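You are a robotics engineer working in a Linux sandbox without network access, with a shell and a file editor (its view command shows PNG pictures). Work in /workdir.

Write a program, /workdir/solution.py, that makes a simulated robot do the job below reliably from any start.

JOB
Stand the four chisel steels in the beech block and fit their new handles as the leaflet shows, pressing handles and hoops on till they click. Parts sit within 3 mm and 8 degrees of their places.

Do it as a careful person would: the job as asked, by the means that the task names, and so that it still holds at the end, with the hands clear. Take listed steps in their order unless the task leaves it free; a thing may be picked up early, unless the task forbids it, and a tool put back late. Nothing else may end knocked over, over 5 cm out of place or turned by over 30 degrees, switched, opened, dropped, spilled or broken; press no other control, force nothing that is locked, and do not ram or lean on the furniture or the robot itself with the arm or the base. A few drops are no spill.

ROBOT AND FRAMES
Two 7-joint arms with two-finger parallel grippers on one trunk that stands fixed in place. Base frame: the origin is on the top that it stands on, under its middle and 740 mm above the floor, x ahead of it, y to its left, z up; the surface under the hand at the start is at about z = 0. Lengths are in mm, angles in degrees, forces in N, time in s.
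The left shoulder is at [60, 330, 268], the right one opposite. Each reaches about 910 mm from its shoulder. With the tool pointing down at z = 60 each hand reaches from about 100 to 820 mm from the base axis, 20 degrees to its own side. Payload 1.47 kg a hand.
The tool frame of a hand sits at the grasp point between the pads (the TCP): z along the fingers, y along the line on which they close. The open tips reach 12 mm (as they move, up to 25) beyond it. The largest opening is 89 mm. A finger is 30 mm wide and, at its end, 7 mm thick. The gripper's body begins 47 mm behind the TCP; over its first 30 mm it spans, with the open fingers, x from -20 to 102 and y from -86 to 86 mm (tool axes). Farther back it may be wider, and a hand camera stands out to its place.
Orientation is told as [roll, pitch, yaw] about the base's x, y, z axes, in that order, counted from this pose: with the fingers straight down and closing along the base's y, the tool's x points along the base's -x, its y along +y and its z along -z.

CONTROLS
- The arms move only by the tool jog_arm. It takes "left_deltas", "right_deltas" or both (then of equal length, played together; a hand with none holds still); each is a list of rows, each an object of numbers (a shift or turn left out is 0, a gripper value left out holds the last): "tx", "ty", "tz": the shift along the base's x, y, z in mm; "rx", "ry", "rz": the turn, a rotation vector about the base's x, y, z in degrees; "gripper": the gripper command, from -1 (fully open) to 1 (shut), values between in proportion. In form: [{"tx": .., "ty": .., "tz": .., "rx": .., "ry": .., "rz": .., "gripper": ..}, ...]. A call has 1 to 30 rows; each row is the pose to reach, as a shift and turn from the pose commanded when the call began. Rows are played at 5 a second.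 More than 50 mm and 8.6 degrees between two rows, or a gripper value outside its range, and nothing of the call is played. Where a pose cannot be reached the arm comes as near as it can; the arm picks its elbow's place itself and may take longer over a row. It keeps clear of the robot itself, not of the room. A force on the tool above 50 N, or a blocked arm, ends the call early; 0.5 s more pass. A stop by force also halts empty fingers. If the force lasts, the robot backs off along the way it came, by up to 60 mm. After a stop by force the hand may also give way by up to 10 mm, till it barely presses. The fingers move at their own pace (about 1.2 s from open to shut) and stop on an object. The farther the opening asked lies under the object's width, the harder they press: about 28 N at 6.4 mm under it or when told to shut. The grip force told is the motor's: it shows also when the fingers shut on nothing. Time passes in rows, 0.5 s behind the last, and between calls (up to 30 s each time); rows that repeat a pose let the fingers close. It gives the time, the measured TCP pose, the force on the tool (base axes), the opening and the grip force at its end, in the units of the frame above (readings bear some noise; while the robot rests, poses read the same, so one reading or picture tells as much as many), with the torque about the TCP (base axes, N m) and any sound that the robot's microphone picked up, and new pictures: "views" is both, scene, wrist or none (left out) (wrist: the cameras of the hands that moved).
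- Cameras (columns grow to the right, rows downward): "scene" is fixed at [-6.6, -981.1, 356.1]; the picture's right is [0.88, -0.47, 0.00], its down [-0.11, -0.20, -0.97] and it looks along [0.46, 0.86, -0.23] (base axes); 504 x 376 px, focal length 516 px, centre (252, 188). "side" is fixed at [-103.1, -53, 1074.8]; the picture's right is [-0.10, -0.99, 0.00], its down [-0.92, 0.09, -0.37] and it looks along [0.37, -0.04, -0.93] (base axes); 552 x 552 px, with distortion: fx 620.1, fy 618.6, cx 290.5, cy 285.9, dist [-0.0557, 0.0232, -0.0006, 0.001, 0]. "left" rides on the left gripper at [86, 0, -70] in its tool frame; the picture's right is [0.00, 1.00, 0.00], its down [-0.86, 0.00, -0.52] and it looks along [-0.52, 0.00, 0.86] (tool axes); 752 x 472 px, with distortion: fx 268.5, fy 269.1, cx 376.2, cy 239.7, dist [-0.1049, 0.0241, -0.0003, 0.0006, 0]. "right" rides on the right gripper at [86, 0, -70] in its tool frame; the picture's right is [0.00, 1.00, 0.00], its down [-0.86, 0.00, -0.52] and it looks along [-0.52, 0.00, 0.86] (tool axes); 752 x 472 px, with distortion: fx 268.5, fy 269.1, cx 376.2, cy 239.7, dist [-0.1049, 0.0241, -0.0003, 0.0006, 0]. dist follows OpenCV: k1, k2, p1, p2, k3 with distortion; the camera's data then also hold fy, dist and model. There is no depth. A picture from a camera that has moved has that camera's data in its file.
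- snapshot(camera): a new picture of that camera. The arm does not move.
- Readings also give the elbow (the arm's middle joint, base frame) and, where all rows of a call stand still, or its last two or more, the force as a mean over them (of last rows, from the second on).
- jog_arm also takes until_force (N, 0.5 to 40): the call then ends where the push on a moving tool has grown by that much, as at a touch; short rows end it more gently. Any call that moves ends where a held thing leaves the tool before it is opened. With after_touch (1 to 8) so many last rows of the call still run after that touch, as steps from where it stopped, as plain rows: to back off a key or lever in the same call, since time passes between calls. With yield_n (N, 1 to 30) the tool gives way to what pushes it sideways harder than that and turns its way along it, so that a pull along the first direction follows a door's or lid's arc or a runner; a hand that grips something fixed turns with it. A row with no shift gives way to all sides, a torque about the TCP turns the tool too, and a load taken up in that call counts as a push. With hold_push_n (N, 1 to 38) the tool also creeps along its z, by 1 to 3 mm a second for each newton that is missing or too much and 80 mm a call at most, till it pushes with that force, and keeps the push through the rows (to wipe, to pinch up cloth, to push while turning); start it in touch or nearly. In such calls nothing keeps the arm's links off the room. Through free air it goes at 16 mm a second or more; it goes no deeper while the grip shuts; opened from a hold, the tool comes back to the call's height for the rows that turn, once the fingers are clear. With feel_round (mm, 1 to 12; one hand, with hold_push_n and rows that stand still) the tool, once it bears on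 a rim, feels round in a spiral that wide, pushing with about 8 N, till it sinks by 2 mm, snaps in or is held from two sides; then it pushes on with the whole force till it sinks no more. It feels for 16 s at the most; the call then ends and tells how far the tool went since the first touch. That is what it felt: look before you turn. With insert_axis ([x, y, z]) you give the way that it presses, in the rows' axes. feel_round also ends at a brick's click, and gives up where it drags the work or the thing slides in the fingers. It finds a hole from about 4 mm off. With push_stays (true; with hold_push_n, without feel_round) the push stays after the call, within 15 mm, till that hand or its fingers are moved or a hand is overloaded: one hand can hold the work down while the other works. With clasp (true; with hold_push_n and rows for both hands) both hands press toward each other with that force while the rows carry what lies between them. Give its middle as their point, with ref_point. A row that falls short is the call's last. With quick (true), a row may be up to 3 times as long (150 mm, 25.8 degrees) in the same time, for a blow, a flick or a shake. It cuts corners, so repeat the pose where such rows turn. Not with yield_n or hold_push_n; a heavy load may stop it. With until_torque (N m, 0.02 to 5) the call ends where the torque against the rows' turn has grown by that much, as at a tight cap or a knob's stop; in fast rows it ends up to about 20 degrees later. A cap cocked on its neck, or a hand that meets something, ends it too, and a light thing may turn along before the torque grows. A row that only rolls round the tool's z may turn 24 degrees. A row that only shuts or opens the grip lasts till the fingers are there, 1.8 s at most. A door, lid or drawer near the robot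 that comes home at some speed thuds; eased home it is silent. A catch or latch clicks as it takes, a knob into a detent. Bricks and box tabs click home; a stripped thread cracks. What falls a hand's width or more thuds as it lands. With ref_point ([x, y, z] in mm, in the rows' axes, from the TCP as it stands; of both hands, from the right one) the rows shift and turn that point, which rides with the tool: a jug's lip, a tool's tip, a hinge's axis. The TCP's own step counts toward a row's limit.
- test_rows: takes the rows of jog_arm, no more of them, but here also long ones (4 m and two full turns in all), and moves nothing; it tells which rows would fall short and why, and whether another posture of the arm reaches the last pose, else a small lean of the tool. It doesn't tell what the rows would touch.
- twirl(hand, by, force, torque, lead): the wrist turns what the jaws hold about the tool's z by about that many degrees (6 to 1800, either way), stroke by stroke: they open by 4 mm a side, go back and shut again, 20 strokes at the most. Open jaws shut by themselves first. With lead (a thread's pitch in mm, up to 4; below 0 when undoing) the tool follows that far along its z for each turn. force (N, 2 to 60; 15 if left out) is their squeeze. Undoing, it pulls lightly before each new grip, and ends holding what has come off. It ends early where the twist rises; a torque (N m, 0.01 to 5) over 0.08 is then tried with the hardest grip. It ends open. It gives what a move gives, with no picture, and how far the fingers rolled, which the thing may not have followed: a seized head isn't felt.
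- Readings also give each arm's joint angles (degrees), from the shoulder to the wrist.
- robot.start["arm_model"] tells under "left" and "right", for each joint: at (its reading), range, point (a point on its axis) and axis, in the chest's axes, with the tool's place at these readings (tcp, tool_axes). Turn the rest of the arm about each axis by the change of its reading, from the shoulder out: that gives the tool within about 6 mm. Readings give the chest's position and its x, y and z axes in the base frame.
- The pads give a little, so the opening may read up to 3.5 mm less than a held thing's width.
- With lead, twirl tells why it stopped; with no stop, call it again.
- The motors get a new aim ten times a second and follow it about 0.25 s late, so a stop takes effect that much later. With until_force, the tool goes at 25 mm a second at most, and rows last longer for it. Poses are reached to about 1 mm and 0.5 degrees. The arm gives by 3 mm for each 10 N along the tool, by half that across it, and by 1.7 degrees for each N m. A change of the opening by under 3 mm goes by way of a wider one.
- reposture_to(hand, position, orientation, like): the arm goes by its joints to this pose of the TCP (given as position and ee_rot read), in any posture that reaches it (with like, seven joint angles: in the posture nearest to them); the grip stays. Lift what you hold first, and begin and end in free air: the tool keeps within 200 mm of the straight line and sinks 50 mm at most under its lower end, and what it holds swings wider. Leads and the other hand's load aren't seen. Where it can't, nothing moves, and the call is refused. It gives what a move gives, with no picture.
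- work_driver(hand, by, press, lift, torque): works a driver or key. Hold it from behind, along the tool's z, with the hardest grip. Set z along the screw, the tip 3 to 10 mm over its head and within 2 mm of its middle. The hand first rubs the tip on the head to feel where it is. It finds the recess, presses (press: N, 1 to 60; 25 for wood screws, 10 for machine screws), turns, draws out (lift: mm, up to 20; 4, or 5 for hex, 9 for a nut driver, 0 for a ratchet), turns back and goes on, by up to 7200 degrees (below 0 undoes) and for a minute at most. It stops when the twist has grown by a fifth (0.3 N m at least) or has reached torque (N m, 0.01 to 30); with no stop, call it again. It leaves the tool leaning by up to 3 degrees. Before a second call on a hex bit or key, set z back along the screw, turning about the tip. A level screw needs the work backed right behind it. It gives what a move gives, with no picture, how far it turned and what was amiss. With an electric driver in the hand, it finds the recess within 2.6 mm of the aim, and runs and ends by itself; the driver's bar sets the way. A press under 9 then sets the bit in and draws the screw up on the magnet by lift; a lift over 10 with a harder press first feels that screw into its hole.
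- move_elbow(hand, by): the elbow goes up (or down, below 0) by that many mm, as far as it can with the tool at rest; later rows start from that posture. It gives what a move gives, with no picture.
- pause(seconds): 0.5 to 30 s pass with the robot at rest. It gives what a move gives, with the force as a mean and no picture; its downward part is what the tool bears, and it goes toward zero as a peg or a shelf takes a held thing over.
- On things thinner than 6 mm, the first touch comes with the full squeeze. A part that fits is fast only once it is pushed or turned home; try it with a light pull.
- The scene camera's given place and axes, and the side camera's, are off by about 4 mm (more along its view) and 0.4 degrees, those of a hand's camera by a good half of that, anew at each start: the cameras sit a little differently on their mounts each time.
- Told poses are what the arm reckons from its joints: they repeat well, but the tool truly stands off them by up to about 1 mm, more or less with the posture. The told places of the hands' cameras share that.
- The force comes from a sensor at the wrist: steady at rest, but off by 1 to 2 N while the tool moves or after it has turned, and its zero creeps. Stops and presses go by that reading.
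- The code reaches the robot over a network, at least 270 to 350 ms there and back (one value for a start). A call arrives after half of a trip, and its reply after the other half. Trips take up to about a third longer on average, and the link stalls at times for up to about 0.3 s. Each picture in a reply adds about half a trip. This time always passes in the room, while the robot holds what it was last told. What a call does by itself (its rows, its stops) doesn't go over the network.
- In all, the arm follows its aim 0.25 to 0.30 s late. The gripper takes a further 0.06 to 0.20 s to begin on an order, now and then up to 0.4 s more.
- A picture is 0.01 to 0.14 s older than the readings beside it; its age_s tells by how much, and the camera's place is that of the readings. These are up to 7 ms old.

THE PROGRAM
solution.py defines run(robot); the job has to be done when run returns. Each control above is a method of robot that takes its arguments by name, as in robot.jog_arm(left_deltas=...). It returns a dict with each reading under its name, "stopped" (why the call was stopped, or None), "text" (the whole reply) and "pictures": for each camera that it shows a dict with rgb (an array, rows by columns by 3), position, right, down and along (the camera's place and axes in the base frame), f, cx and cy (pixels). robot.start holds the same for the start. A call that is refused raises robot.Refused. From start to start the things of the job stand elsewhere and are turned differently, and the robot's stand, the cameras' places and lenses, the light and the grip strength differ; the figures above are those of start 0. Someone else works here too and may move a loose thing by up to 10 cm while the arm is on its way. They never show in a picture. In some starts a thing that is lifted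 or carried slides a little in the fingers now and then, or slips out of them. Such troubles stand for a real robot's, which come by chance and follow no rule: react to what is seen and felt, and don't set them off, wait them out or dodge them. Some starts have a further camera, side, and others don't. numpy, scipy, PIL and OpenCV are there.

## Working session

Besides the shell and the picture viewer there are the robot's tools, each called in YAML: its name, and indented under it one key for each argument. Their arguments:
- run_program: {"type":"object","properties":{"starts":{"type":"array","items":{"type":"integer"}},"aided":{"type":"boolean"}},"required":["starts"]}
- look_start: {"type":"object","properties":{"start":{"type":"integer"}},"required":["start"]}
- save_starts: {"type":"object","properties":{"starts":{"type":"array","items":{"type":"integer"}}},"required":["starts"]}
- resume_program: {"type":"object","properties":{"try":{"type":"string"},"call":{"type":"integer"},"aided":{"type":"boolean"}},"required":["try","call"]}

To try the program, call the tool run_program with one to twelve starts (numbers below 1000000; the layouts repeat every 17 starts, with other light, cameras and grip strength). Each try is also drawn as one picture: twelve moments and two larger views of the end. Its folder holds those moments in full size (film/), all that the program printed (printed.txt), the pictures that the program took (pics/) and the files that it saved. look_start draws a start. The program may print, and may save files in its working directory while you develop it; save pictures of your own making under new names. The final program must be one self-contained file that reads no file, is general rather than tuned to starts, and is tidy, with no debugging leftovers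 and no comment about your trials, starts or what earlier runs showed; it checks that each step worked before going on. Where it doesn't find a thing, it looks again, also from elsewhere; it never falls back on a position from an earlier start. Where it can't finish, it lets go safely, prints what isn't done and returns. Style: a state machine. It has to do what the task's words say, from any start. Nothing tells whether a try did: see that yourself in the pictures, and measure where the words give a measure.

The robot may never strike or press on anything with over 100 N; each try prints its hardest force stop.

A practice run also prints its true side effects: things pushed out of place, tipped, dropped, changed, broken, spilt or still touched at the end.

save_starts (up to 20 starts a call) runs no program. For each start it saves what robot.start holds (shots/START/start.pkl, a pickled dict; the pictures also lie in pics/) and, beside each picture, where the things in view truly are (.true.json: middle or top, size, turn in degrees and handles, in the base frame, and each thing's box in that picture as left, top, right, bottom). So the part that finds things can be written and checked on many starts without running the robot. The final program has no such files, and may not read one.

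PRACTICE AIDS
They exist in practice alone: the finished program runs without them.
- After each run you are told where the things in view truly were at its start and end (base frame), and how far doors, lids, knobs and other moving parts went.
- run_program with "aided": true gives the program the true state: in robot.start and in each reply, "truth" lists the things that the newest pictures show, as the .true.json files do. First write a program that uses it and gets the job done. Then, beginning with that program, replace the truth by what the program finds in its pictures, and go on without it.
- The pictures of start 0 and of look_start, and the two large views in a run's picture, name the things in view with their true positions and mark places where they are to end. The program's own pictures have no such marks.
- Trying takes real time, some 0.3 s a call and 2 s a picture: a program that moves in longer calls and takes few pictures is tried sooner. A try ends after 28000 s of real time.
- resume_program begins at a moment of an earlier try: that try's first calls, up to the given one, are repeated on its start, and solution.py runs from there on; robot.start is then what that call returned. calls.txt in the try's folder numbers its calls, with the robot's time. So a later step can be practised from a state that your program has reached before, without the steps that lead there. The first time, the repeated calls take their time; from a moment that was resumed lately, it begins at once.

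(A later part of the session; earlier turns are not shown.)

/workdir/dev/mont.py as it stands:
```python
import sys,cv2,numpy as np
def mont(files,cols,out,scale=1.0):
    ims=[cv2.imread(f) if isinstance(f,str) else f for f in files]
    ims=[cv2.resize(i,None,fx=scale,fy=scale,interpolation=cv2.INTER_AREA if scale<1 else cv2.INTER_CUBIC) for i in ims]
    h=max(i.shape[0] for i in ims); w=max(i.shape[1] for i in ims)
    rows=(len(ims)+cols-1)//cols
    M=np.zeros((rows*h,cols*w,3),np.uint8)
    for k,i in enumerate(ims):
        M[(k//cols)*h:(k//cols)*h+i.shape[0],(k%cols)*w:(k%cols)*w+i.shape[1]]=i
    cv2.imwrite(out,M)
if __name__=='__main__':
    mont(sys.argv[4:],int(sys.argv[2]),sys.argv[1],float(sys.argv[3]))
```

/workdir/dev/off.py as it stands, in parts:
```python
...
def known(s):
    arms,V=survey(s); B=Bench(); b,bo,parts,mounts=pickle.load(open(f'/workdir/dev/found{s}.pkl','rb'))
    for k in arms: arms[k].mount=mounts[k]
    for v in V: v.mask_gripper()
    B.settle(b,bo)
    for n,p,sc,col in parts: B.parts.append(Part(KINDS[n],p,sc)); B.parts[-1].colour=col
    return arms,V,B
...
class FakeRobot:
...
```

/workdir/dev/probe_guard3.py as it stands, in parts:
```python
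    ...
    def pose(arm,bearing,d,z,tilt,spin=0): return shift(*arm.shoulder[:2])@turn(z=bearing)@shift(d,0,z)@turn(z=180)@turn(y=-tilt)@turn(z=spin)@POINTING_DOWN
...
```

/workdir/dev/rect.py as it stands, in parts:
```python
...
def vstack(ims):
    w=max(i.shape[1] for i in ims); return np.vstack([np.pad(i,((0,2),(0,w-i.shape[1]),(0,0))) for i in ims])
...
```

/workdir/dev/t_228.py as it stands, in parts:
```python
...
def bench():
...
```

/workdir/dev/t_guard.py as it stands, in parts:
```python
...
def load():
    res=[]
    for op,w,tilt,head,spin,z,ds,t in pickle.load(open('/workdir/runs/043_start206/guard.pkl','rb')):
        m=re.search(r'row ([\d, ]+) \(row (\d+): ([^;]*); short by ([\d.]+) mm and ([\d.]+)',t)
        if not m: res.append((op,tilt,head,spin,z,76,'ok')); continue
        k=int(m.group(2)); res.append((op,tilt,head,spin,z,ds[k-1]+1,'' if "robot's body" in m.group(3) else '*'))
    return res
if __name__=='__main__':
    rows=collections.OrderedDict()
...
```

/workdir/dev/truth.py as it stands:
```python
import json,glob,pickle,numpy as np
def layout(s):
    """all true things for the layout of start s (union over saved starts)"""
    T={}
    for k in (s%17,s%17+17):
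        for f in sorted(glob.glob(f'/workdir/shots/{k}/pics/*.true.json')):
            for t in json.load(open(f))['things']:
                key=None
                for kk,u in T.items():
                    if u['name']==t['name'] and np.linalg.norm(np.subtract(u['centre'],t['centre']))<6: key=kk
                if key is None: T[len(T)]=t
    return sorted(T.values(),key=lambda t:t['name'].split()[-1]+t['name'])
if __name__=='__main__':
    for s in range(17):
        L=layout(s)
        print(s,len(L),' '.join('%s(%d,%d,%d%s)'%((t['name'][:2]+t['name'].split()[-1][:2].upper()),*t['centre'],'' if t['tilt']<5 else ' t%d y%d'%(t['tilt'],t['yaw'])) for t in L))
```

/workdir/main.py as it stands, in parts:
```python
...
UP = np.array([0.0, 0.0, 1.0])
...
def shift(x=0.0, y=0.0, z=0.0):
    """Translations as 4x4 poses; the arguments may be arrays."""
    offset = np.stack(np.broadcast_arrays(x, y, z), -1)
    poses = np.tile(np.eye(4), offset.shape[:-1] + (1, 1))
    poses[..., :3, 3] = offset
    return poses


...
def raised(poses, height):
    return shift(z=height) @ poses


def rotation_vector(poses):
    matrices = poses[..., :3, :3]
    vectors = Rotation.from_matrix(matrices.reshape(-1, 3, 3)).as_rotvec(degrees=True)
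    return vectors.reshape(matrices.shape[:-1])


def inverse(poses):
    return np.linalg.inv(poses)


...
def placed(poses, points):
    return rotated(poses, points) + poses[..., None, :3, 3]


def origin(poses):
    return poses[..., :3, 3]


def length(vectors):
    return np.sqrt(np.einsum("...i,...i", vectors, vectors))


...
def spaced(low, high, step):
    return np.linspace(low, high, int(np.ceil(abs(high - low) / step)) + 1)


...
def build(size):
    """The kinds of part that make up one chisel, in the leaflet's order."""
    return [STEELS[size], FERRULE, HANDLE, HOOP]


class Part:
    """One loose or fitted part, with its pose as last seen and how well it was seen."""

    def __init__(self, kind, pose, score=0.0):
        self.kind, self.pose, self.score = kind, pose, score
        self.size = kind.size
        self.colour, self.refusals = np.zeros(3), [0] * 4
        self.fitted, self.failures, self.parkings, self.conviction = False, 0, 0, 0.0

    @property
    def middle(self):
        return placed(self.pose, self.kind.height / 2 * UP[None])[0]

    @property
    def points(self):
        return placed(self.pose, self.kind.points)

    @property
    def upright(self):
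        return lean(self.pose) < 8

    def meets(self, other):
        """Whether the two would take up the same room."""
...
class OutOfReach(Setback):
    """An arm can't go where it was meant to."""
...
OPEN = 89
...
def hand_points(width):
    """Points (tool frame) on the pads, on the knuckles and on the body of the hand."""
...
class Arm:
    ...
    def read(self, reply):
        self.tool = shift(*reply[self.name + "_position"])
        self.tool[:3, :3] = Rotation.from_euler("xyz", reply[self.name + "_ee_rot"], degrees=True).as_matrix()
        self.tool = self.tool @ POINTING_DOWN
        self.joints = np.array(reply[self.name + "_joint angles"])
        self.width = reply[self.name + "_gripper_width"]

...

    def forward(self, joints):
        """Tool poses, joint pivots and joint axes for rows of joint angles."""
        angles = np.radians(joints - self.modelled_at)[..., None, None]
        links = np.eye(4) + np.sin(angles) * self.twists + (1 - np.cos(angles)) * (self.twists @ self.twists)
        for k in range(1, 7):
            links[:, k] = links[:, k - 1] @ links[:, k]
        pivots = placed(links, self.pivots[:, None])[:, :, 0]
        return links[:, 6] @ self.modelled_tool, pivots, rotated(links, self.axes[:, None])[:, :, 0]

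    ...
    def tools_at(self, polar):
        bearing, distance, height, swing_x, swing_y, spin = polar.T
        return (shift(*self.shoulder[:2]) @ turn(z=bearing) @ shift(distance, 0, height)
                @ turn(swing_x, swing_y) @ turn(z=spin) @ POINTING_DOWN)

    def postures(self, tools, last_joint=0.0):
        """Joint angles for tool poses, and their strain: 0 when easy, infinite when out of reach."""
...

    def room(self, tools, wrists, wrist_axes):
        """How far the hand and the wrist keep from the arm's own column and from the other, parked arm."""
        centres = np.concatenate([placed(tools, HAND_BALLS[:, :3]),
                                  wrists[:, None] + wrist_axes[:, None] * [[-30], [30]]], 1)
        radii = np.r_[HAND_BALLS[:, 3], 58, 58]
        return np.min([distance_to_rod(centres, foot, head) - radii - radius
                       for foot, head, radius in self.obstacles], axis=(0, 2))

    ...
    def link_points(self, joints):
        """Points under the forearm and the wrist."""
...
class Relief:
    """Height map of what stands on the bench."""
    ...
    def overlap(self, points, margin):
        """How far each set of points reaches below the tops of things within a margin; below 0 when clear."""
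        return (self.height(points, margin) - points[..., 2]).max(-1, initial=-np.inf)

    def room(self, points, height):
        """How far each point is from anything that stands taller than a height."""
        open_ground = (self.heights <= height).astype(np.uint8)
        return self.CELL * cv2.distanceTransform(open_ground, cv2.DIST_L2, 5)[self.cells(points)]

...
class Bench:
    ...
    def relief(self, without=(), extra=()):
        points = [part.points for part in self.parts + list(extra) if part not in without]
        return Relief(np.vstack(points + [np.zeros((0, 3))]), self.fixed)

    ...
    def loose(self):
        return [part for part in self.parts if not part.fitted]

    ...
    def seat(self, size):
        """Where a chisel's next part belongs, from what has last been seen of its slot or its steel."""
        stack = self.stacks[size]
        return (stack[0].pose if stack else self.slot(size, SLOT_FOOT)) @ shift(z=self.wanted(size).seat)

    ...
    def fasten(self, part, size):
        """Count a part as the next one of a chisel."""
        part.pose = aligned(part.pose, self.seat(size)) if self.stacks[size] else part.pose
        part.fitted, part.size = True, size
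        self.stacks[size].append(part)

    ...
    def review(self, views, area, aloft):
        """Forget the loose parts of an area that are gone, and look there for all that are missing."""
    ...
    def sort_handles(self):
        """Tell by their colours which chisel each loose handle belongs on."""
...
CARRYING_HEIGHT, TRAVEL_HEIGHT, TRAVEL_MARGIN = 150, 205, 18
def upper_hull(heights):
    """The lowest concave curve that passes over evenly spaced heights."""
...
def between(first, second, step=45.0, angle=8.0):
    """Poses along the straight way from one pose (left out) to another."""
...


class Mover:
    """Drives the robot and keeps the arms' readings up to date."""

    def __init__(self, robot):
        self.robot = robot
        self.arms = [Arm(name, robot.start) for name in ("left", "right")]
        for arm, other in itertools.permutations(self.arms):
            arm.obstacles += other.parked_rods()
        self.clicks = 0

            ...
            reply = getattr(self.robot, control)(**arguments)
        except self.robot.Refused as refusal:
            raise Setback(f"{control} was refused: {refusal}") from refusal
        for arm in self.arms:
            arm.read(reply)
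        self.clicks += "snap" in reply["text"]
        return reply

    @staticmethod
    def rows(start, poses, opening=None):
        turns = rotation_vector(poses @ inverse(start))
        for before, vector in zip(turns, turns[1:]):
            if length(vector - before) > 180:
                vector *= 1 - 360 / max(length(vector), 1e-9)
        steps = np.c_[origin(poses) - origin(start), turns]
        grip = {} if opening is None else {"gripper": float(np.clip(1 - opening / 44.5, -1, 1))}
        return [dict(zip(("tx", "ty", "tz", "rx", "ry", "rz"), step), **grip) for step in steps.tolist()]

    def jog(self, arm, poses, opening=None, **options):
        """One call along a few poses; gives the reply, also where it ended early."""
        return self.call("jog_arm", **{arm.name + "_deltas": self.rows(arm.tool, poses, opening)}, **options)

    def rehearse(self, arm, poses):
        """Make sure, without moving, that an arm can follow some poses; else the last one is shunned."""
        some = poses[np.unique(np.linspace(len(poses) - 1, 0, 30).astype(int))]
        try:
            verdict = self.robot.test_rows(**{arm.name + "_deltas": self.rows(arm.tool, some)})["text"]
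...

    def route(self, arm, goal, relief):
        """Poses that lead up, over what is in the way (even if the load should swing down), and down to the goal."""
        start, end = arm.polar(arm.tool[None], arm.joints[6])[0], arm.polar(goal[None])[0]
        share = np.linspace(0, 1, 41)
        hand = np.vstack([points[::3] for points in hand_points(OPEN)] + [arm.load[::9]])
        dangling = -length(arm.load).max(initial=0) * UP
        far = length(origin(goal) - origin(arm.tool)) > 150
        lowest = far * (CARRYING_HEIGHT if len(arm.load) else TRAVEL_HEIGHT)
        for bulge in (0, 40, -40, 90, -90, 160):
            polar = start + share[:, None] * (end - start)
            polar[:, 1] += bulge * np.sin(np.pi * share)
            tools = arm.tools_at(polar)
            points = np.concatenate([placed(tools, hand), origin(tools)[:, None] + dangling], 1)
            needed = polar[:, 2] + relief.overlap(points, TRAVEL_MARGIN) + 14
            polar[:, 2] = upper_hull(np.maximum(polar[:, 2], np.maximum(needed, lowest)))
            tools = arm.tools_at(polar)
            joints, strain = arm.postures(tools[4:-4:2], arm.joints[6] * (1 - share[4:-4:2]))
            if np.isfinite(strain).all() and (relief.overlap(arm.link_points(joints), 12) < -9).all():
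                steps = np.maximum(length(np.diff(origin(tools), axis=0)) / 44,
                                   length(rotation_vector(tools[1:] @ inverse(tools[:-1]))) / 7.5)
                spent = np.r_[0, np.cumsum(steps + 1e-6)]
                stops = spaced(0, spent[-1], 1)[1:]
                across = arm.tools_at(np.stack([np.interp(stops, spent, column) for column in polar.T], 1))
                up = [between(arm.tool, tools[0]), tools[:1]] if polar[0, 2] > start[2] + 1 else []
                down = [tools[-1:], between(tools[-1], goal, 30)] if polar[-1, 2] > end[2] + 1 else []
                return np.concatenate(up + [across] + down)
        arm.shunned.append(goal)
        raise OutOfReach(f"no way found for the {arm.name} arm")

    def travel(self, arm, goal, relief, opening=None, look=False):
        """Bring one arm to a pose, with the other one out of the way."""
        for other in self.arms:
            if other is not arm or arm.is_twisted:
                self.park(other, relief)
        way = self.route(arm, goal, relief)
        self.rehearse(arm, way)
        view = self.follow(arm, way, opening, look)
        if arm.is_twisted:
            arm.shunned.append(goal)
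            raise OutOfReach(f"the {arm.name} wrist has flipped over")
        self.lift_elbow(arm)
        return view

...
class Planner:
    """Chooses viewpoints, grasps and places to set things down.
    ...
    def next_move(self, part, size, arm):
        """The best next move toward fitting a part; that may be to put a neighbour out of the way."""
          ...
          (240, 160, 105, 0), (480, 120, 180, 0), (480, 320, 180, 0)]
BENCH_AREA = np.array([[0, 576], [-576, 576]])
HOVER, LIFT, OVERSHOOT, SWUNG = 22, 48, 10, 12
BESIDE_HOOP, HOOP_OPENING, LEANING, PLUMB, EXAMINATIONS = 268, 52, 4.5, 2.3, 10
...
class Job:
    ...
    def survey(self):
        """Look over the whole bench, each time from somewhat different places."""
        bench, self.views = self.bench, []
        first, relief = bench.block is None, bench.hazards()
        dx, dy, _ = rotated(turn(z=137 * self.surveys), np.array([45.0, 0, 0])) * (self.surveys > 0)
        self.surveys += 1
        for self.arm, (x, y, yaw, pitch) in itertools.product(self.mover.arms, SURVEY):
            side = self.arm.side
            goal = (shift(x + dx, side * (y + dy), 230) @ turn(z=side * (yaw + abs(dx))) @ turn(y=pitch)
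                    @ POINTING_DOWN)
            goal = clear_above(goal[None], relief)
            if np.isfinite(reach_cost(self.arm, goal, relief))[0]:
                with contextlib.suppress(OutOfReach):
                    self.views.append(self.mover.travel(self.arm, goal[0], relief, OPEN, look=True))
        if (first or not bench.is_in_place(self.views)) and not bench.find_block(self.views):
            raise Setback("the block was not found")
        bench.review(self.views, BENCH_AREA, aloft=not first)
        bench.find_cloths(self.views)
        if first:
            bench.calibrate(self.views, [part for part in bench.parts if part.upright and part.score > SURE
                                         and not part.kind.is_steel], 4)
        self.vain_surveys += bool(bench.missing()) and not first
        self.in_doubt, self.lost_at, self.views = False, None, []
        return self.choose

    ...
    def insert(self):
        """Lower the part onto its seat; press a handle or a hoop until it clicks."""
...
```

```bash
cd /workdir; cat > dev/t_route2.py <<'E'
from off import *
def put(arm,tool):
    arm.tool=tool; arm.joints=arm.postures(tool[None])[0][0]
def prepared(s,upto):
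    arms,V,B=known(s); mv=Mover(FakeRobot(0)); P=Planner(B,mv.arms); B.sort_handles()
    for step in range(upto):
        for p in [p for p in B.loose() if p.kind in [build(k)[step] for k in range(4)]]:
            size=p.size if p.size is not None else [k for k in range(4) if len(B.stacks[k])==step][0]
            p.pose=B.seat(size); B.fasten(p,size)
    return B,mv,P
def explain(arm,goal,relief):
    start, end = arm.polar(arm.tool[None], arm.joints[6])[0], arm.polar(goal[None])[0]; print('start',start.round(),'end',end.round())
    share = np.linspace(0, 1, 41)
    hand = np.vstack([points[::3] for points in hand_points(OPEN)] + [arm.load[::9]])
    dangling = -length(arm.load).max(initial=0) * UP
    for bulge in (0, 40, -40, 90, -90, 160):
        polar = start + share[:, None] * (end - start)
        polar[:, 1] += bulge * np.sin(np.pi * share)
        tools = arm.tools_at(polar)
        points = np.concatenate([placed(tools, hand), origin(tools)[:, None] + dangling], 1)
        needed = polar[:, 2] + relief.overlap(points, TRAVEL_MARGIN) + 14
        polar[:, 2] = upper_hull(np.maximum(polar[:, 2], np.maximum(needed, 150)))
        tools = arm.tools_at(polar)
        joints, strain = arm.postures(tools[4:-4:2], arm.joints[6] * (1 - share[4:-4:2]))
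        _,pv,ax=arm.forward(joints)
        print(bulge,'needed',needed[::4].round(),'\n   z',polar[4:-4:2,2].round(),'\n   strain',strain.round(),'\n   room',arm.room(tools[4:-4:2],pv[:,5],ax[:,5]).round(),'\n   links',relief.overlap(arm.link_points(joints), 12).round())
if __name__=='__main__':
  for s,upto,xy in((35,3,(2,-210)),(50,2,None)):
    B,mv,P=prepared(s,upto); kind=build(0)[upto]
    p=min([p for p in B.loose() if p.kind is kind],key=lambda p:p.middle[0])
    if xy: p.pose=shift(*(xy-p.middle[:2]))@p.pose
    size=3 if p.size is None else p.size
    for a in mv.arms: put(a,a.parked)
    m=P.next_move(p,size,mv.arms[1]); arm=m.arm; put(arm,raised(m.pick,48)); arm.load=placed(inverse(m.grasp),kind.points)
    goal=raised(m.goal,kind.entry+HOVER)@m.grasp
    try: mv.route(arm,goal,B.relief([p])); print('ok')
    except OutOfReach: explain(arm,goal,B.relief([p]))
E
timeout 300 python dev/t_route2.py
```

```text
start [ 116.  135.   80.  -10.   28. -161.] end [  58.  429.  310.   -9.   29. -163.]
0 needed [ 50. 675. 718. 718. 718. 696. 296. 138. 236. 288. 305.] 
   z [675. 713. 718. 718. 718. 718. 718. 709. 699. 689. 651. 609. 566. 523. 481. 438. 395.] 
   strain [inf inf inf inf inf inf inf inf inf inf inf inf inf inf  1.  0.  0.] 
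   room [352. 392. 370. 354. 319. 315. 297. 275. 254. 235. 207. 182. 166. 154. 145. 142. 143.] 
   links [ -85.  -95.  -54.  -55.   23. -106.  -24.  -59.  -95.  -82. -364. -395. -492. -486. -532. -342. -263.]
40 needed [ 50. 708. 718. 718. 732. 696. 284. 128. 239. 288. 305.] 
   z [708. 718. 721. 724. 727. 730. 732. 724. 702. 673. 632. 592. 552. 511. 471. 431. 390.] 
   strain [inf inf inf inf inf inf inf inf inf inf inf inf inf inf  2.  0.  0.] 
   room [387. 377. 328. 334. 312. 287. 246. 250. 222. 193. 165. 146. 135. 129. 128. 130. 137.] 
   links [ -98.  -53.   27.  -90.  -25.   72.  153.   99.  -21.   64. -349. -379. -478. -471. -518. -335. -258.]
-40 needed [ 50.  50. 708. 718. 718. 666. 673. 142. 236. 288. 305.] 
   z [570. 691. 711. 718. 718. 718. 718. 707. 696. 684. 673. 627. 582. 537. 491. 446. 400.] 
   strain [ 0. inf inf inf inf inf inf inf inf inf inf inf inf inf  0.  0.  0.] 
   room [251. 366. 388. 377. 356. 346. 316. 289. 288. 268. 250. 220. 198. 179. 165. 155. 150.] 
   links [ -84.  -92.  -97.  -58.  -25.  -28.   19.   28.   24.   28.  -63. -407. -485. -545. -542. -353. -268.]
90 needed [ 50. 718. 718. 746. 732. 689. 135.  61. 261. 299. 305.] 
   z [718. 728. 737. 746. 746. 743. 736. 724. 689. 652. 614. 576. 538. 500. 462. 424. 386.] 
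   strain [inf inf inf inf inf inf inf inf inf inf inf inf inf inf inf  1.  0.] 
   room [385. 346. 342. 226. 213. 175. 168. 155. 173. 140. 116. 103.  99. 101. 108. 118. 130.] 
   links [ -74.  -14. -111.  201.  200.  214.  215.  215. -332. -286. -319. -452. -455. -453. -410. -306. -254.]
-90 needed [ 50.  50.  50. 675. 708. 604. 242. 115. 198. 284. 305.] 
   z [383. 500. 617. 680. 691. 702. 708. 702. 678. 641. 605. 568. 531. 494. 457. 420. 383.] 
   strain [ 0.  0.  2. inf inf inf inf inf inf inf inf  1.  0.  0.  0.  0.  0.] 
   room [ 90. 182. 289. 350. 362. 375. 368. 351. 327. 299. 273. 247. 222. 199. 178. 163. 153.] 
   links [-302.  -14. -131.  -48.  -56.  -59.  -30.  -27.   17.  -57.  -99. -113. -477. -556. -546. -393. -251.]
160 needed [ 50. 718. 750. 750. 727.  50.  50. 222. 288. 278. 305.] 
   z [720. 738. 750. 750. 750. 740. 727. 693. 658. 623. 588. 553. 518. 484. 449. 414. 379.] 
   strain [inf inf inf inf inf inf inf inf inf inf inf inf inf inf inf inf  0.] 
   room [348. 349. 247. 207. 166. 197. 148. 140.  99.  67.  48.  46.  55.  68.  85. 104. 122.] 
   links [ -10.  -95.  132.  208.  219.  167.  237. -318. -271. -262. -292. -401. -396. -392. -304. -276. -247.]
start [ 100.  224.   85.  -42.  -16. -227.] end [  60.  486.  275.   39.   23. -240.]
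0 needed [595. 744. 729. 692. 242. 147. 133. 166. 166. 265. 271.] 
   z [744. 742. 729. 710. 692. 662. 632. 602. 572. 543. 513. 483. 453. 424. 394. 364. 334.] 
   strain [inf inf inf inf inf inf inf  3.  1.  0.  0.  0.  0.  0.  0.  0.  0.] 
   room [377. 362. 343. 323. 303. 281. 256. 234. 215. 200. 186. 175. 167. 162. 161. 159. 159.] 
   links [-404. -141.  -95.  -85.  -75.  -67. -113. -507. -573. -567. -560. -552. -421. -371. -350. -329. -331.]
40 needed [595. 744. 729. 673. 242. 129. 144. 159. 169. 272. 271.] 
   z [744. 742. 729. 710. 686. 656. 627. 598. 568. 539. 510. 480. 451. 422. 392. 363. 333.] 
   strain [inf inf inf inf inf inf inf inf inf  1.  0.  0.  0.  0.  0.  0.  0.] 
   room [366. 346. 322. 297. 271. 246. 219. 195. 177. 163. 153. 147. 144. 145. 148. 150. 153.] 
   links [-403.  -98.  -86.  -59.  -63.  -90.  -96. -125. -514. -557. -551. -491. -418. -384. -348. -365. -336.]
-40 needed [595. 728. 720. 692. 576. 156. 129. 161. 172. 252. 271.] 
   z [729. 731. 723. 710. 696. 674. 644. 613. 582. 551. 521. 490. 459. 428. 398. 367. 336.] 
   strain [inf inf inf inf inf inf inf  2.  0.  0.  0.  0.  0.  0.  0.  0.  0.] 
   room [382. 374. 363. 349. 335. 318. 295. 274. 255. 238. 221. 206. 193. 182. 175. 170. 165.] 
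   links [-434. -578. -145.  -95.  -88. -116. -170. -400. -395. -388. -381. -409. -465. -391. -354. -332. -334.]
90 needed [595. 744. 729. 654. 101. 103. 148. 163. 193. 272. 271.] 
   z [744. 742. 729. 701. 672. 644. 615. 587. 559. 530. 502. 473. 445. 417. 388. 360. 332.] 
   strain [inf inf inf inf inf inf inf inf inf inf inf  2.  1.  0.  0.  0.  0.] 
   room [352. 326. 296. 261. 228. 200. 171. 146. 129. 119. 114. 114. 118. 125. 131. 139. 147.] 
   links [-141.  -90.  -58.  -47.  -49.  -48.  -72. -461. -546. -538. -528. -461. -412. -379. -361. -349. -329.]
-90 needed [595. 694. 688. 692. 285. 140. 119. 166. 170. 196. 271.] 
   z [694. 695. 695. 695. 692. 675. 644. 613. 583. 552. 521. 490. 459. 429. 398. 367. 336.] 
   strain [ 1.  3. inf inf inf inf  3.  0.  0.  0.  0.  0.  0.  0.  0.  0.  0.] 
   room [386. 384. 381. 378. 372. 360. 340. 321. 303. 283. 264. 244. 225. 208. 194. 183. 173.] 
   links [-391. -393. -403. -436. -402. -407. -408. -387. -380. -372. -365. -357. -365. -356. -354. -319. -338.]
160 needed [595. 744. 694. 175. 101. 112. 113. 169. 269. 251. 271.] 
   z [744. 742. 716. 688. 661. 633. 606. 578. 550. 523. 495. 468. 440. 413. 385. 357. 330.] 
   strain [inf inf inf inf inf inf inf inf inf inf inf inf inf inf  2.  0.  0.] 
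   room [333. 298. 253. 211. 171. 137. 107.  82.  67.  64.  68.  77.  90. 102. 114. 127. 140.] 
   links [ -98.  -59.  -55.  -29.   19.   31.  -73. -485. -473. -497. -503. -420. -386. -365. -341. -331. -304.]
```

```bash
cd /workdir; python - <<'E'
import sys,re; sys.path.insert(0,'dev'); from sub import sub
s=open('src/g_mover.py').read()
a=s.index('    def route(self'); b=s.index('    def travel(self')
s=s[:a]+'''    @staticmethod
    def route(arm, goal, relief):
        """Poses that lead to a goal; near the mast or the wall they begin or end with a step aside."""
        for leaving, coming in itertools.product(sidesteps(arm, arm.tool, relief), sidesteps(arm, goal, relief)):
            way = arch(arm, leaving[-1], coming[-1], relief)
            if way:
                return np.concatenate([leaving[1:], *way, coming[::-1][1:]])
        arm.shunned.append(goal)
        raise OutOfReach(f"no way found for the {arm.name} arm")

'''+s[b:]
s=s.replace('''class Mover:
''','''def sidesteps(arm, pose, relief):
    """The free ones of some short, straight ways from a pose toward the bench's middle; the first is to stay."""
    ways = [between(pose, shift(np.copysign(90, 330 - origin(pose)[0]), 0, rise) @ pose, 15) for rise in (80, 0)]
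    return [pose[None]] + [np.concatenate([pose[None], way]) for way in ways
                           if relief.overlap(placed(way, arm.bulk), 4).max() < -5 and arm.can_pass(way, relief)]


def arch(arm, first, last, relief):
    """Runs of poses that lead up, over what is in the way (even if the load should swing down), and down again."""
    start, end = arm.polar(first[None], arm.joints[6])[0], arm.polar(last[None])[0]
    share, dangling = np.linspace(0, 1, 41), -length(arm.load).max(initial=0) * UP
    lowest = (length(origin(last) - origin(first)) > 150) * (CARRYING_HEIGHT if len(arm.load) else TRAVEL_HEIGHT)
    for bulge in (0, 40, -40, 90, -90, 160):
        polar = start + share[:, None] * (end - start)
        polar[:, 1] += bulge * np.sin(np.pi * share)
        tools = arm.tools_at(polar)
        points = np.concatenate([placed(tools, arm.bulk), origin(tools)[:, None] + dangling], 1)
        needed = polar[:, 2] + relief.overlap(points, TRAVEL_MARGIN) + 14
        polar[:, 2] = upper_hull(np.maximum(polar[:, 2], np.maximum(needed, lowest)))
        tools = arm.tools_at(polar)
        if arm.can_pass(tools[4:-4:2], relief, arm.joints[6] * (1 - share[4:-4:2])):
            steps = np.maximum(length(np.diff(origin(tools), axis=0)) / 44,
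                               length(rotation_vector(tools[1:] @ inverse(tools[:-1]))) / 7.5)
            spent = np.r_[0, np.cumsum(steps + 1e-6)]
            stops = spaced(0, spent[-1], 1)[1:]
            across = arm.tools_at(np.stack([np.interp(stops, spent, column) for column in polar.T], 1))
            up = [between(first, tools[0]), tools[:1]] if polar[0, 2] > start[2] + 1 else []
            down = [tools[-1:], between(tools[-1], last, 30)] if polar[-1, 2] > end[2] + 1 else []
            return up + [across] + down
    return []


class Mover:
''')
open('src/g_mover.py','w').write(s)
sub('e_arm.py','''    def forward(self, joints):''','''    @property
    def bulk(self):
        """Some points (tool frame) on the open hand and on its load."""
        return np.vstack([points[::3] for points in hand_points(OPEN)] + [self.load[::9]])

    def forward(self, joints):''')
sub('e_arm.py','''    def room(self, tools, wrists''','''    def can_pass(self, tools, relief, last_joint=0.0):
        """Whether it reaches all of some tool poses, with its links clear of a relief."""
        joints, strain = self.postures(tools, last_joint)
        return np.isfinite(strain).all() and (relief.overlap(self.link_points(joints), 12) < -9).all()

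    def room(self, tools, wrists''')
sub('i_job.py','''BENCH_AREA = np.array([[0, 576], [-576, 576]])
''','''BENCH_AREA, WIDER_AREA = np.array([[0, 576], [-576, 576]]), np.array([[0, 672], [-720, 720]])
''')
sub('i_job.py','''        bench.review(self.views, BENCH_AREA, aloft=not first)
''','''        bench.review(self.views, WIDER_AREA if self.vain_surveys else BENCH_AREA, aloft=not first)
''')
E
bash dev/build.sh; awk 'length>120' main.py; timeout 300 python dev/t_route2.py
cat > dev/t_route3.py <<'E'
from off import *
mv=Mover(FakeRobot(0))
for f in sys.argv[1:]:
  for name,tool,joints,load,goal,H in pickle.load(open(f,'rb')):
    arm=mv.arms[name=='right']; arm.tool,arm.joints,arm.load=tool,joints,load
    rel=Relief(np.zeros((0,3))); rel.heights[:]=H; t=time.time()
    try: w=mv.route(arm,goal,rel); print(origin(tool).round(),'ok',len(w),'maxz %.0f'%w[:,2,3].max(),'first',origin(w[:8:2]).round().tolist(),'end err',np.abs(w[-1]-goal).max().round(3),'step',length(np.diff(origin(np.concatenate([tool[None],w])),axis=0)).max().round(),length(rotation_vector(w[1:]@inverse(w[:-1]))).max().round(1),'%.2fs'%(time.time()-t))
    except OutOfReach: print(origin(tool).round(),'NO WAY')
E
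python dev/t_route3.py /tmp/cases1.pkl /tmp/cases2.pkl
```

```text
ok
start [ 100.  224.   85.  -42.  -16. -227.] end [  60.  486.  275.   39.   23. -240.]
0 needed [595. 744. 729. 692. 242. 147. 133. 166. 166. 265. 271.] 
   z [744. 742. 729. 710. 692. 662. 632. 602. 572. 543. 513. 483. 453. 424. 394. 364. 334.] 
   strain [inf inf inf inf inf inf inf  3.  1.  0.  0.  0.  0.  0.  0.  0.  0.] 
   room [377. 362. 343. 323. 303. 281. 256. 234. 215. 200. 186. 175. 167. 162. 161. 159. 159.] 
   links [-404. -141.  -95.  -85.  -75.  -67. -113. -507. -573. -567. -560. -552. -421. -371. -350. -329. -331.]
40 needed [595. 744. 729. 673. 242. 129. 144. 159. 169. 272. 271.] 
   z [744. 742. 729. 710. 686. 656. 627. 598. 568. 539. 510. 480. 451. 422. 392. 363. 333.] 
   strain [inf inf inf inf inf inf inf inf inf  1.  0.  0.  0.  0.  0.  0.  0.] 
   room [366. 346. 322. 297. 271. 246. 219. 195. 177. 163. 153. 147. 144. 145. 148. 150. 153.] 
   links [-403.  -98.  -86.  -59.  -63.  -90.  -96. -125. -514. -557. -551. -491. -418. -384. -348. -365. -336.]
-40 needed [595. 728. 720. 692. 576. 156. 129. 161. 172. 252. 271.] 
   z [729. 731. 723. 710. 696. 674. 644. 613. 582. 551. 521. 490. 459. 428. 398. 367. 336.] 
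   strain [inf inf inf inf inf inf inf  2.  0.  0.  0.  0.  0.  0.  0.  0.  0.] 
   room [382. 374. 363. 349. 335. 318. 295. 274. 255. 238. 221. 206. 193. 182. 175. 170. 165.] 
   links [-434. -578. -145.  -95.  -88. -116. -170. -400. -395. -388. -381. -409. -465. -391. -354. -332. -334.]
90 needed [595. 744. 729. 654. 101. 103. 148. 163. 193. 272. 271.] 
   z [744. 742. 729. 701. 672. 644. 615. 587. 559. 530. 502. 473. 445. 417. 388. 360. 332.] 
   strain [inf inf inf inf inf inf inf inf inf inf inf  2.  1.  0.  0.  0.  0.] 
   room [352. 326. 296. 261. 228. 200. 171. 146. 129. 119. 114. 114. 118. 125. 131. 139. 147.] 
   links [-141.  -90.  -58.  -47.  -49.  -48.  -72. -461. -546. -538. -528. -461. -412. -379. -361. -349. -329.]
-90 needed [595. 694. 688. 692. 285. 140. 119. 166. 170. 196. 271.] 
   z [694. 695. 695. 695. 692. 675. 644. 613. 583. 552. 521. 490. 459. 429. 398. 367. 336.] 
   strain [ 1.  3. inf inf inf inf  3.  0.  0.  0.  0.  0.  0.  0.  0.  0.  0.] 
   room [386. 384. 381. 378. 372. 360. 340. 321. 303. 283. 264. 244. 225. 208. 194. 183. 173.] 
   links [-391. -393. -403. -436. -402. -407. -408. -387. -380. -372. -365. -357. -365. -356. -354. -319. -338.]
160 needed [595. 744. 694. 175. 101. 112. 113. 169. 269. 251. 271.] 
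   z [744. 742. 716. 688. 661. 633. 606. 578. 550. 523. 495. 468. 440. 413. 385. 357. 330.] 
   strain [inf inf inf inf inf inf inf inf inf inf inf inf inf inf  2.  0.  0.] 
   room [333. 298. 253. 211. 171. 137. 107.  82.  67.  64.  68.  77.  90. 102. 114. 127. 140.] 
   links [ -98.  -59.  -55.  -29.   19.   31.  -73. -485. -473. -497. -503. -420. -386. -365. -341. -331. -304.]
[649. 373.  76.] NO WAY
[  23. -109.   85.] NO WAY
[626. 455.  76.] ok 17 maxz 221 first [[616.0, 455.0, 85.0], [596.0, 455.0, 102.0], [576.0, 455.0, 120.0], [556.0, 455.0, 138.0]] end err 0.0 step 44.0 6.5 0.16s
```

```bash
cd /workdir; python - <<'E'
import sys,re; sys.path.insert(0,'dev'); from sub import sub
sub('e_arm.py','''        """Some points (tool frame) on the open hand and on its load."""
        return np.vstack([points[::3] for points in hand_points(OPEN)] + [self.load[::9]])
''','''        """Some points (tool frame) on the hand and its load, or on the open hand if it has none."""
        hand = hand_points(round(self.width) if len(self.load) else OPEN)
        return np.vstack([points[::3] for points in hand] + [self.load[::9]])
''')
E
bash dev/build.sh; sed -i 's/arm.tool,arm.joints,arm.load=tool,joints,load/arm.tool,arm.joints,arm.load=tool,joints,load; arm.width=31.6 if len(load)>2500 else 23/' dev/t_route3.py; cat >> dev/t_route3.py <<'E'
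    for rise in (80,0):
        way=between(tool, shift(np.copysign(90, 330 - origin(tool)[0]), 0, rise) @ tool, 15); print('   ',len(load),rel.overlap(placed(way, arm.bulk), 4).round(),arm.can_pass(way,rel),'x-axis',tool[:3,0].round(2))
E
python dev/t_route3.py /tmp/cases1.pkl /tmp/cases2.pkl
```

```text
[649. 373.  76.] ok 22 maxz 221 first [[639.0, 373.0, 85.0], [619.0, 373.0, 102.0], [599.0, 373.0, 120.0], [579.0, 373.0, 138.0]] end err 0.0 step 44.0 4.7 0.18s
    1044 [ -57.  -66.  -75.  -84.  -92. -101. -110. -119. -128.] True x-axis [-0. -1. -0.]
    1044 [-48. -48. -48. -48. -48. -48.] True x-axis [-0. -1. -0.]
[  23. -109.   85.] ok 28 maxz 639 first [[23.0, -109.0, 127.0], [23.0, -109.0, 213.0], [23.0, -109.0, 298.0], [23.0, -109.0, 383.0]] end err 0.0 step 43.0 7.4 0.08s
    4124 [ -57.  -66.  -75.  -84.  -92. -101. -110. -111. -118.] False x-axis [0.38 0.65 0.66]
    4124 [-48. -48. -48. -48. -42. -38.] False x-axis [0.38 0.65 0.66]
[626. 455.  76.] ok 13 maxz 221 first [[626.0, 455.0, 113.0], [626.0, 455.0, 150.0], [589.0, 382.0, 163.0], [541.0, 315.0, 176.0]] end err 0.0 step 42.0 5.2 0.04s
    1044 [ -57.  -66.  -75.  -84.  -92. -101. -110. -119. -118.] True x-axis [ 0.5  -0.87  0.  ]
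    1044 [-48. -48. -48. -48. -48. -38.] True x-axis [ 0.5  -0.87  0.  ]
```

```bash
cd /workdir; cat >> dev/t_route3.py <<'E'
        j,st=arm.postures(way); print('      ',st.round(),rel.overlap(arm.link_points(j),12).round(),j[[0,-1]].round().tolist())
E
python dev/t_route3.py /tmp/cases2.pkl
```

```text
[  23. -109.   85.] ok 28 maxz 639 first [[23.0, -109.0, 127.0], [23.0, -109.0, 213.0], [23.0, -109.0, 298.0], [23.0, -109.0, 383.0]] end err 0.0 step 43.0 7.4 0.08s
    4124 [ -57.  -66.  -75.  -84.  -92. -101. -110. -111. -118.] False x-axis [0.38 0.65 0.66]
       [ 3.  4.  5. inf inf inf inf inf inf] [-151. -136. -115. -123. -127. -132. -134. -115. -121.] [[113.0, -32.0, 27.0, 176.0, -39.0, 52.0, 111.0], [163.0, -81.0, -36.0, 178.0, -70.0, 111.0, 105.0]]
    4124 [-48. -48. -48. -48. -42. -38.] False x-axis [0.38 0.65 0.66]
       [ 3.  6. inf inf inf inf] [-147. -134. -136. -141. -126. -133.] [[111.0, -31.0, 27.0, 177.0, -41.0, 50.0, 113.0], [162.0, -64.0, -57.0, 178.0, -89.0, 96.0, 118.0]]
[626. 455.  76.] ok 13 maxz 221 first [[626.0, 455.0, 113.0], [626.0, 455.0, 150.0], [589.0, 382.0, 163.0], [541.0, 315.0, 176.0]] end err 0.0 step 42.0 5.2 0.05s
    1044 [ -57.  -66.  -75.  -84.  -92. -101. -110. -119. -118.] True x-axis [ 0.5  -0.87  0.  ]
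       [0. 0. 0. 0. 0. 0. 0. 0. 0.] [-218. -226. -235. -244. -253. -262. -271. -278. -287.] [[-13.0, 28.0, -0.0, 103.0, 0.0, 48.0, -73.0], [-15.0, 9.0, -0.0, 119.0, 0.0, 53.0, -75.0]]
    1044 [-48. -48. -48. -48. -48. -38.] True x-axis [ 0.5  -0.87  0.  ]
       [0. 0. 0. 0. 0. 0.] [-209. -209. -209. -209. -209. -207.] [[-13.0, 28.0, -0.0, 105.0, 0.0, 47.0, -73.0], [-15.0, 17.0, -0.0, 123.0, 0.0, 40.0, -75.0]]
```

```bash
cd /workdir && ls && cmp solution.py /tmp/solution_047.py && echo same && wc -l solution.py main.py && diff solution.py main.py
```

```text
__pycache__
dev
main.py
pics
runs
shots
solution.py
src
start0
same
  2344 solution.py
  2368 main.py
  4712 total
774a775,780
>     @property
>     def bulk(self):
>         """Some points (tool frame) on the hand and its load, or on the open hand if it has none."""
>         hand = hand_points(round(self.width) if len(self.load) else OPEN)
>         return np.vstack([points[::3] for points in hand] + [self.load[::9]])
> 
824a831,835
>     def can_pass(self, tools, relief, last_joint=0.0):
>         """Whether it reaches all of some tool poses, with its links clear of a relief."""
>         joints, strain = self.postures(tools, last_joint)
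>         return np.isfinite(strain).all() and (relief.overlap(self.link_points(joints), 12) < -9).all()
> 
1417a1429,1460
> def sidesteps(arm, pose, relief):
>     """The free ones of some short, straight ways from a pose toward the bench's middle; the first is to stay."""
>     ways = [between(pose, shift(np.copysign(90, 330 - origin(pose)[0]), 0, rise) @ pose, 15) for rise in (80, 0)]
>     return [pose[None]] + [np.concatenate([pose[None], way]) for way in ways
>                            if relief.overlap(placed(way, arm.bulk), 4).max() < -5 and arm.can_pass(way, relief)]
> 
> 
> def arch(arm, first, last, relief):
>     """Runs of poses that lead up, over what is in the way (even if the load should swing down), and down again."""
>     start, end = arm.polar(first[None], arm.joints[6])[0], arm.polar(last[None])[0]
>     share, dangling = np.linspace(0, 1, 41), -length(arm.load).max(initial=0) * UP
>     lowest = (length(origin(last) - origin(first)) > 150) * (CARRYING_HEIGHT if len(arm.load) else TRAVEL_HEIGHT)
>     for bulge in (0, 40, -40, 90, -90, 160):
>         polar = start + share[:, None] * (end - start)
>         polar[:, 1] += bulge * np.sin(np.pi * share)
>         tools = arm.tools_at(polar)
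>         points = np.concatenate([placed(tools, arm.bulk), origin(tools)[:, None] + dangling], 1)
>         needed = polar[:, 2] + relief.overlap(points, TRAVEL_MARGIN) + 14
>         polar[:, 2] = upper_hull(np.maximum(polar[:, 2], np.maximum(needed, lowest)))
>         tools = arm.tools_at(polar)
>         if arm.can_pass(tools[4:-4:2], relief, arm.joints[6] * (1 - share[4:-4:2])):
>             steps = np.maximum(length(np.diff(origin(tools), axis=0)) / 44,
>                                length(rotation_vector(tools[1:] @ inverse(tools[:-1]))) / 7.5)
>             spent = np.r_[0, np.cumsum(steps + 1e-6)]
>             stops = spaced(0, spent[-1], 1)[1:]
>             across = arm.tools_at(np.stack([np.interp(stops, spent, column) for column in polar.T], 1))
>             up = [between(first, tools[0]), tools[:1]] if polar[0, 2] > start[2] + 1 else []
>             down = [tools[-1:], between(tools[-1], last, 30)] if polar[-1, 2] > end[2] + 1 else []
>             return up + [across] + down
>     return []
> 
> 
1502,1527c1545,1551
<     def route(self, arm, goal, relief):
<         """Poses that lead up, over what is in the way (even if the load should swing down), and down to the goal."""
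<         start, end = arm.polar(arm.tool[None], arm.joints[6])[0], arm.polar(goal[None])[0]
<         share = np.linspace(0, 1, 41)
<         hand = np.vstack([points[::3] for points in hand_points(OPEN)] + [arm.load[::9]])
<         dangling = -length(arm.load).max(initial=0) * UP
<         far = length(origin(goal) - origin(arm.tool)) > 150
<         lowest = far * (CARRYING_HEIGHT if len(arm.load) else TRAVEL_HEIGHT)
<         for bulge in (0, 40, -40, 90, -90, 160):
<             polar = start + share[:, None] * (end - start)
<             polar[:, 1] += bulge * np.sin(np.pi * share)
<             tools = arm.tools_at(polar)
<             points = np.concatenate([placed(tools, hand), origin(tools)[:, None] + dangling], 1)
<             needed = polar[:, 2] + relief.overlap(points, TRAVEL_MARGIN) + 14
<             polar[:, 2] = upper_hull(np.maximum(polar[:, 2], np.maximum(needed, lowest)))
<             tools = arm.tools_at(polar)
<             joints, strain = arm.postures(tools[4:-4:2], arm.joints[6] * (1 - share[4:-4:2]))
<             if np.isfinite(strain).all() and (relief.overlap(arm.link_points(joints), 12) < -9).all():
<                 steps = np.maximum(length(np.diff(origin(tools), axis=0)) / 44,
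<                                    length(rotation_vector(tools[1:] @ inverse(tools[:-1]))) / 7.5)
<                 spent = np.r_[0, np.cumsum(steps + 1e-6)]
<                 stops = spaced(0, spent[-1], 1)[1:]
<                 across = arm.tools_at(np.stack([np.interp(stops, spent, column) for column in polar.T], 1))
<                 up = [between(arm.tool, tools[0]), tools[:1]] if polar[0, 2] > start[2] + 1 else []
<                 down = [tools[-1:], between(tools[-1], goal, 30)] if polar[-1, 2] > end[2] + 1 else []
<                 return np.concatenate(up + [across] + down)
---
>     @staticmethod
>     def route(arm, goal, relief):
>         """Poses that lead to a goal; near the mast or the wall they begin or end with a step aside."""
>         for leaving, coming in itertools.product(sidesteps(arm, arm.tool, relief), sidesteps(arm, goal, relief)):
>             way = arch(arm, leaving[-1], coming[-1], relief)
>             if way:
>                 return np.concatenate([leaving[1:], *way, coming[::-1][1:]])
1896c1920
< BENCH_AREA = np.array([[0, 576], [-576, 576]])
---
> BENCH_AREA, WIDER_AREA = np.array([[0, 576], [-576, 576]]), np.array([[0, 672], [-720, 720]])
1996c2020
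<         bench.review(self.views, BENCH_AREA, aloft=not first)
---
>         bench.review(self.views, WIDER_AREA if self.vain_surveys else BENCH_AREA, aloft=not first)
```

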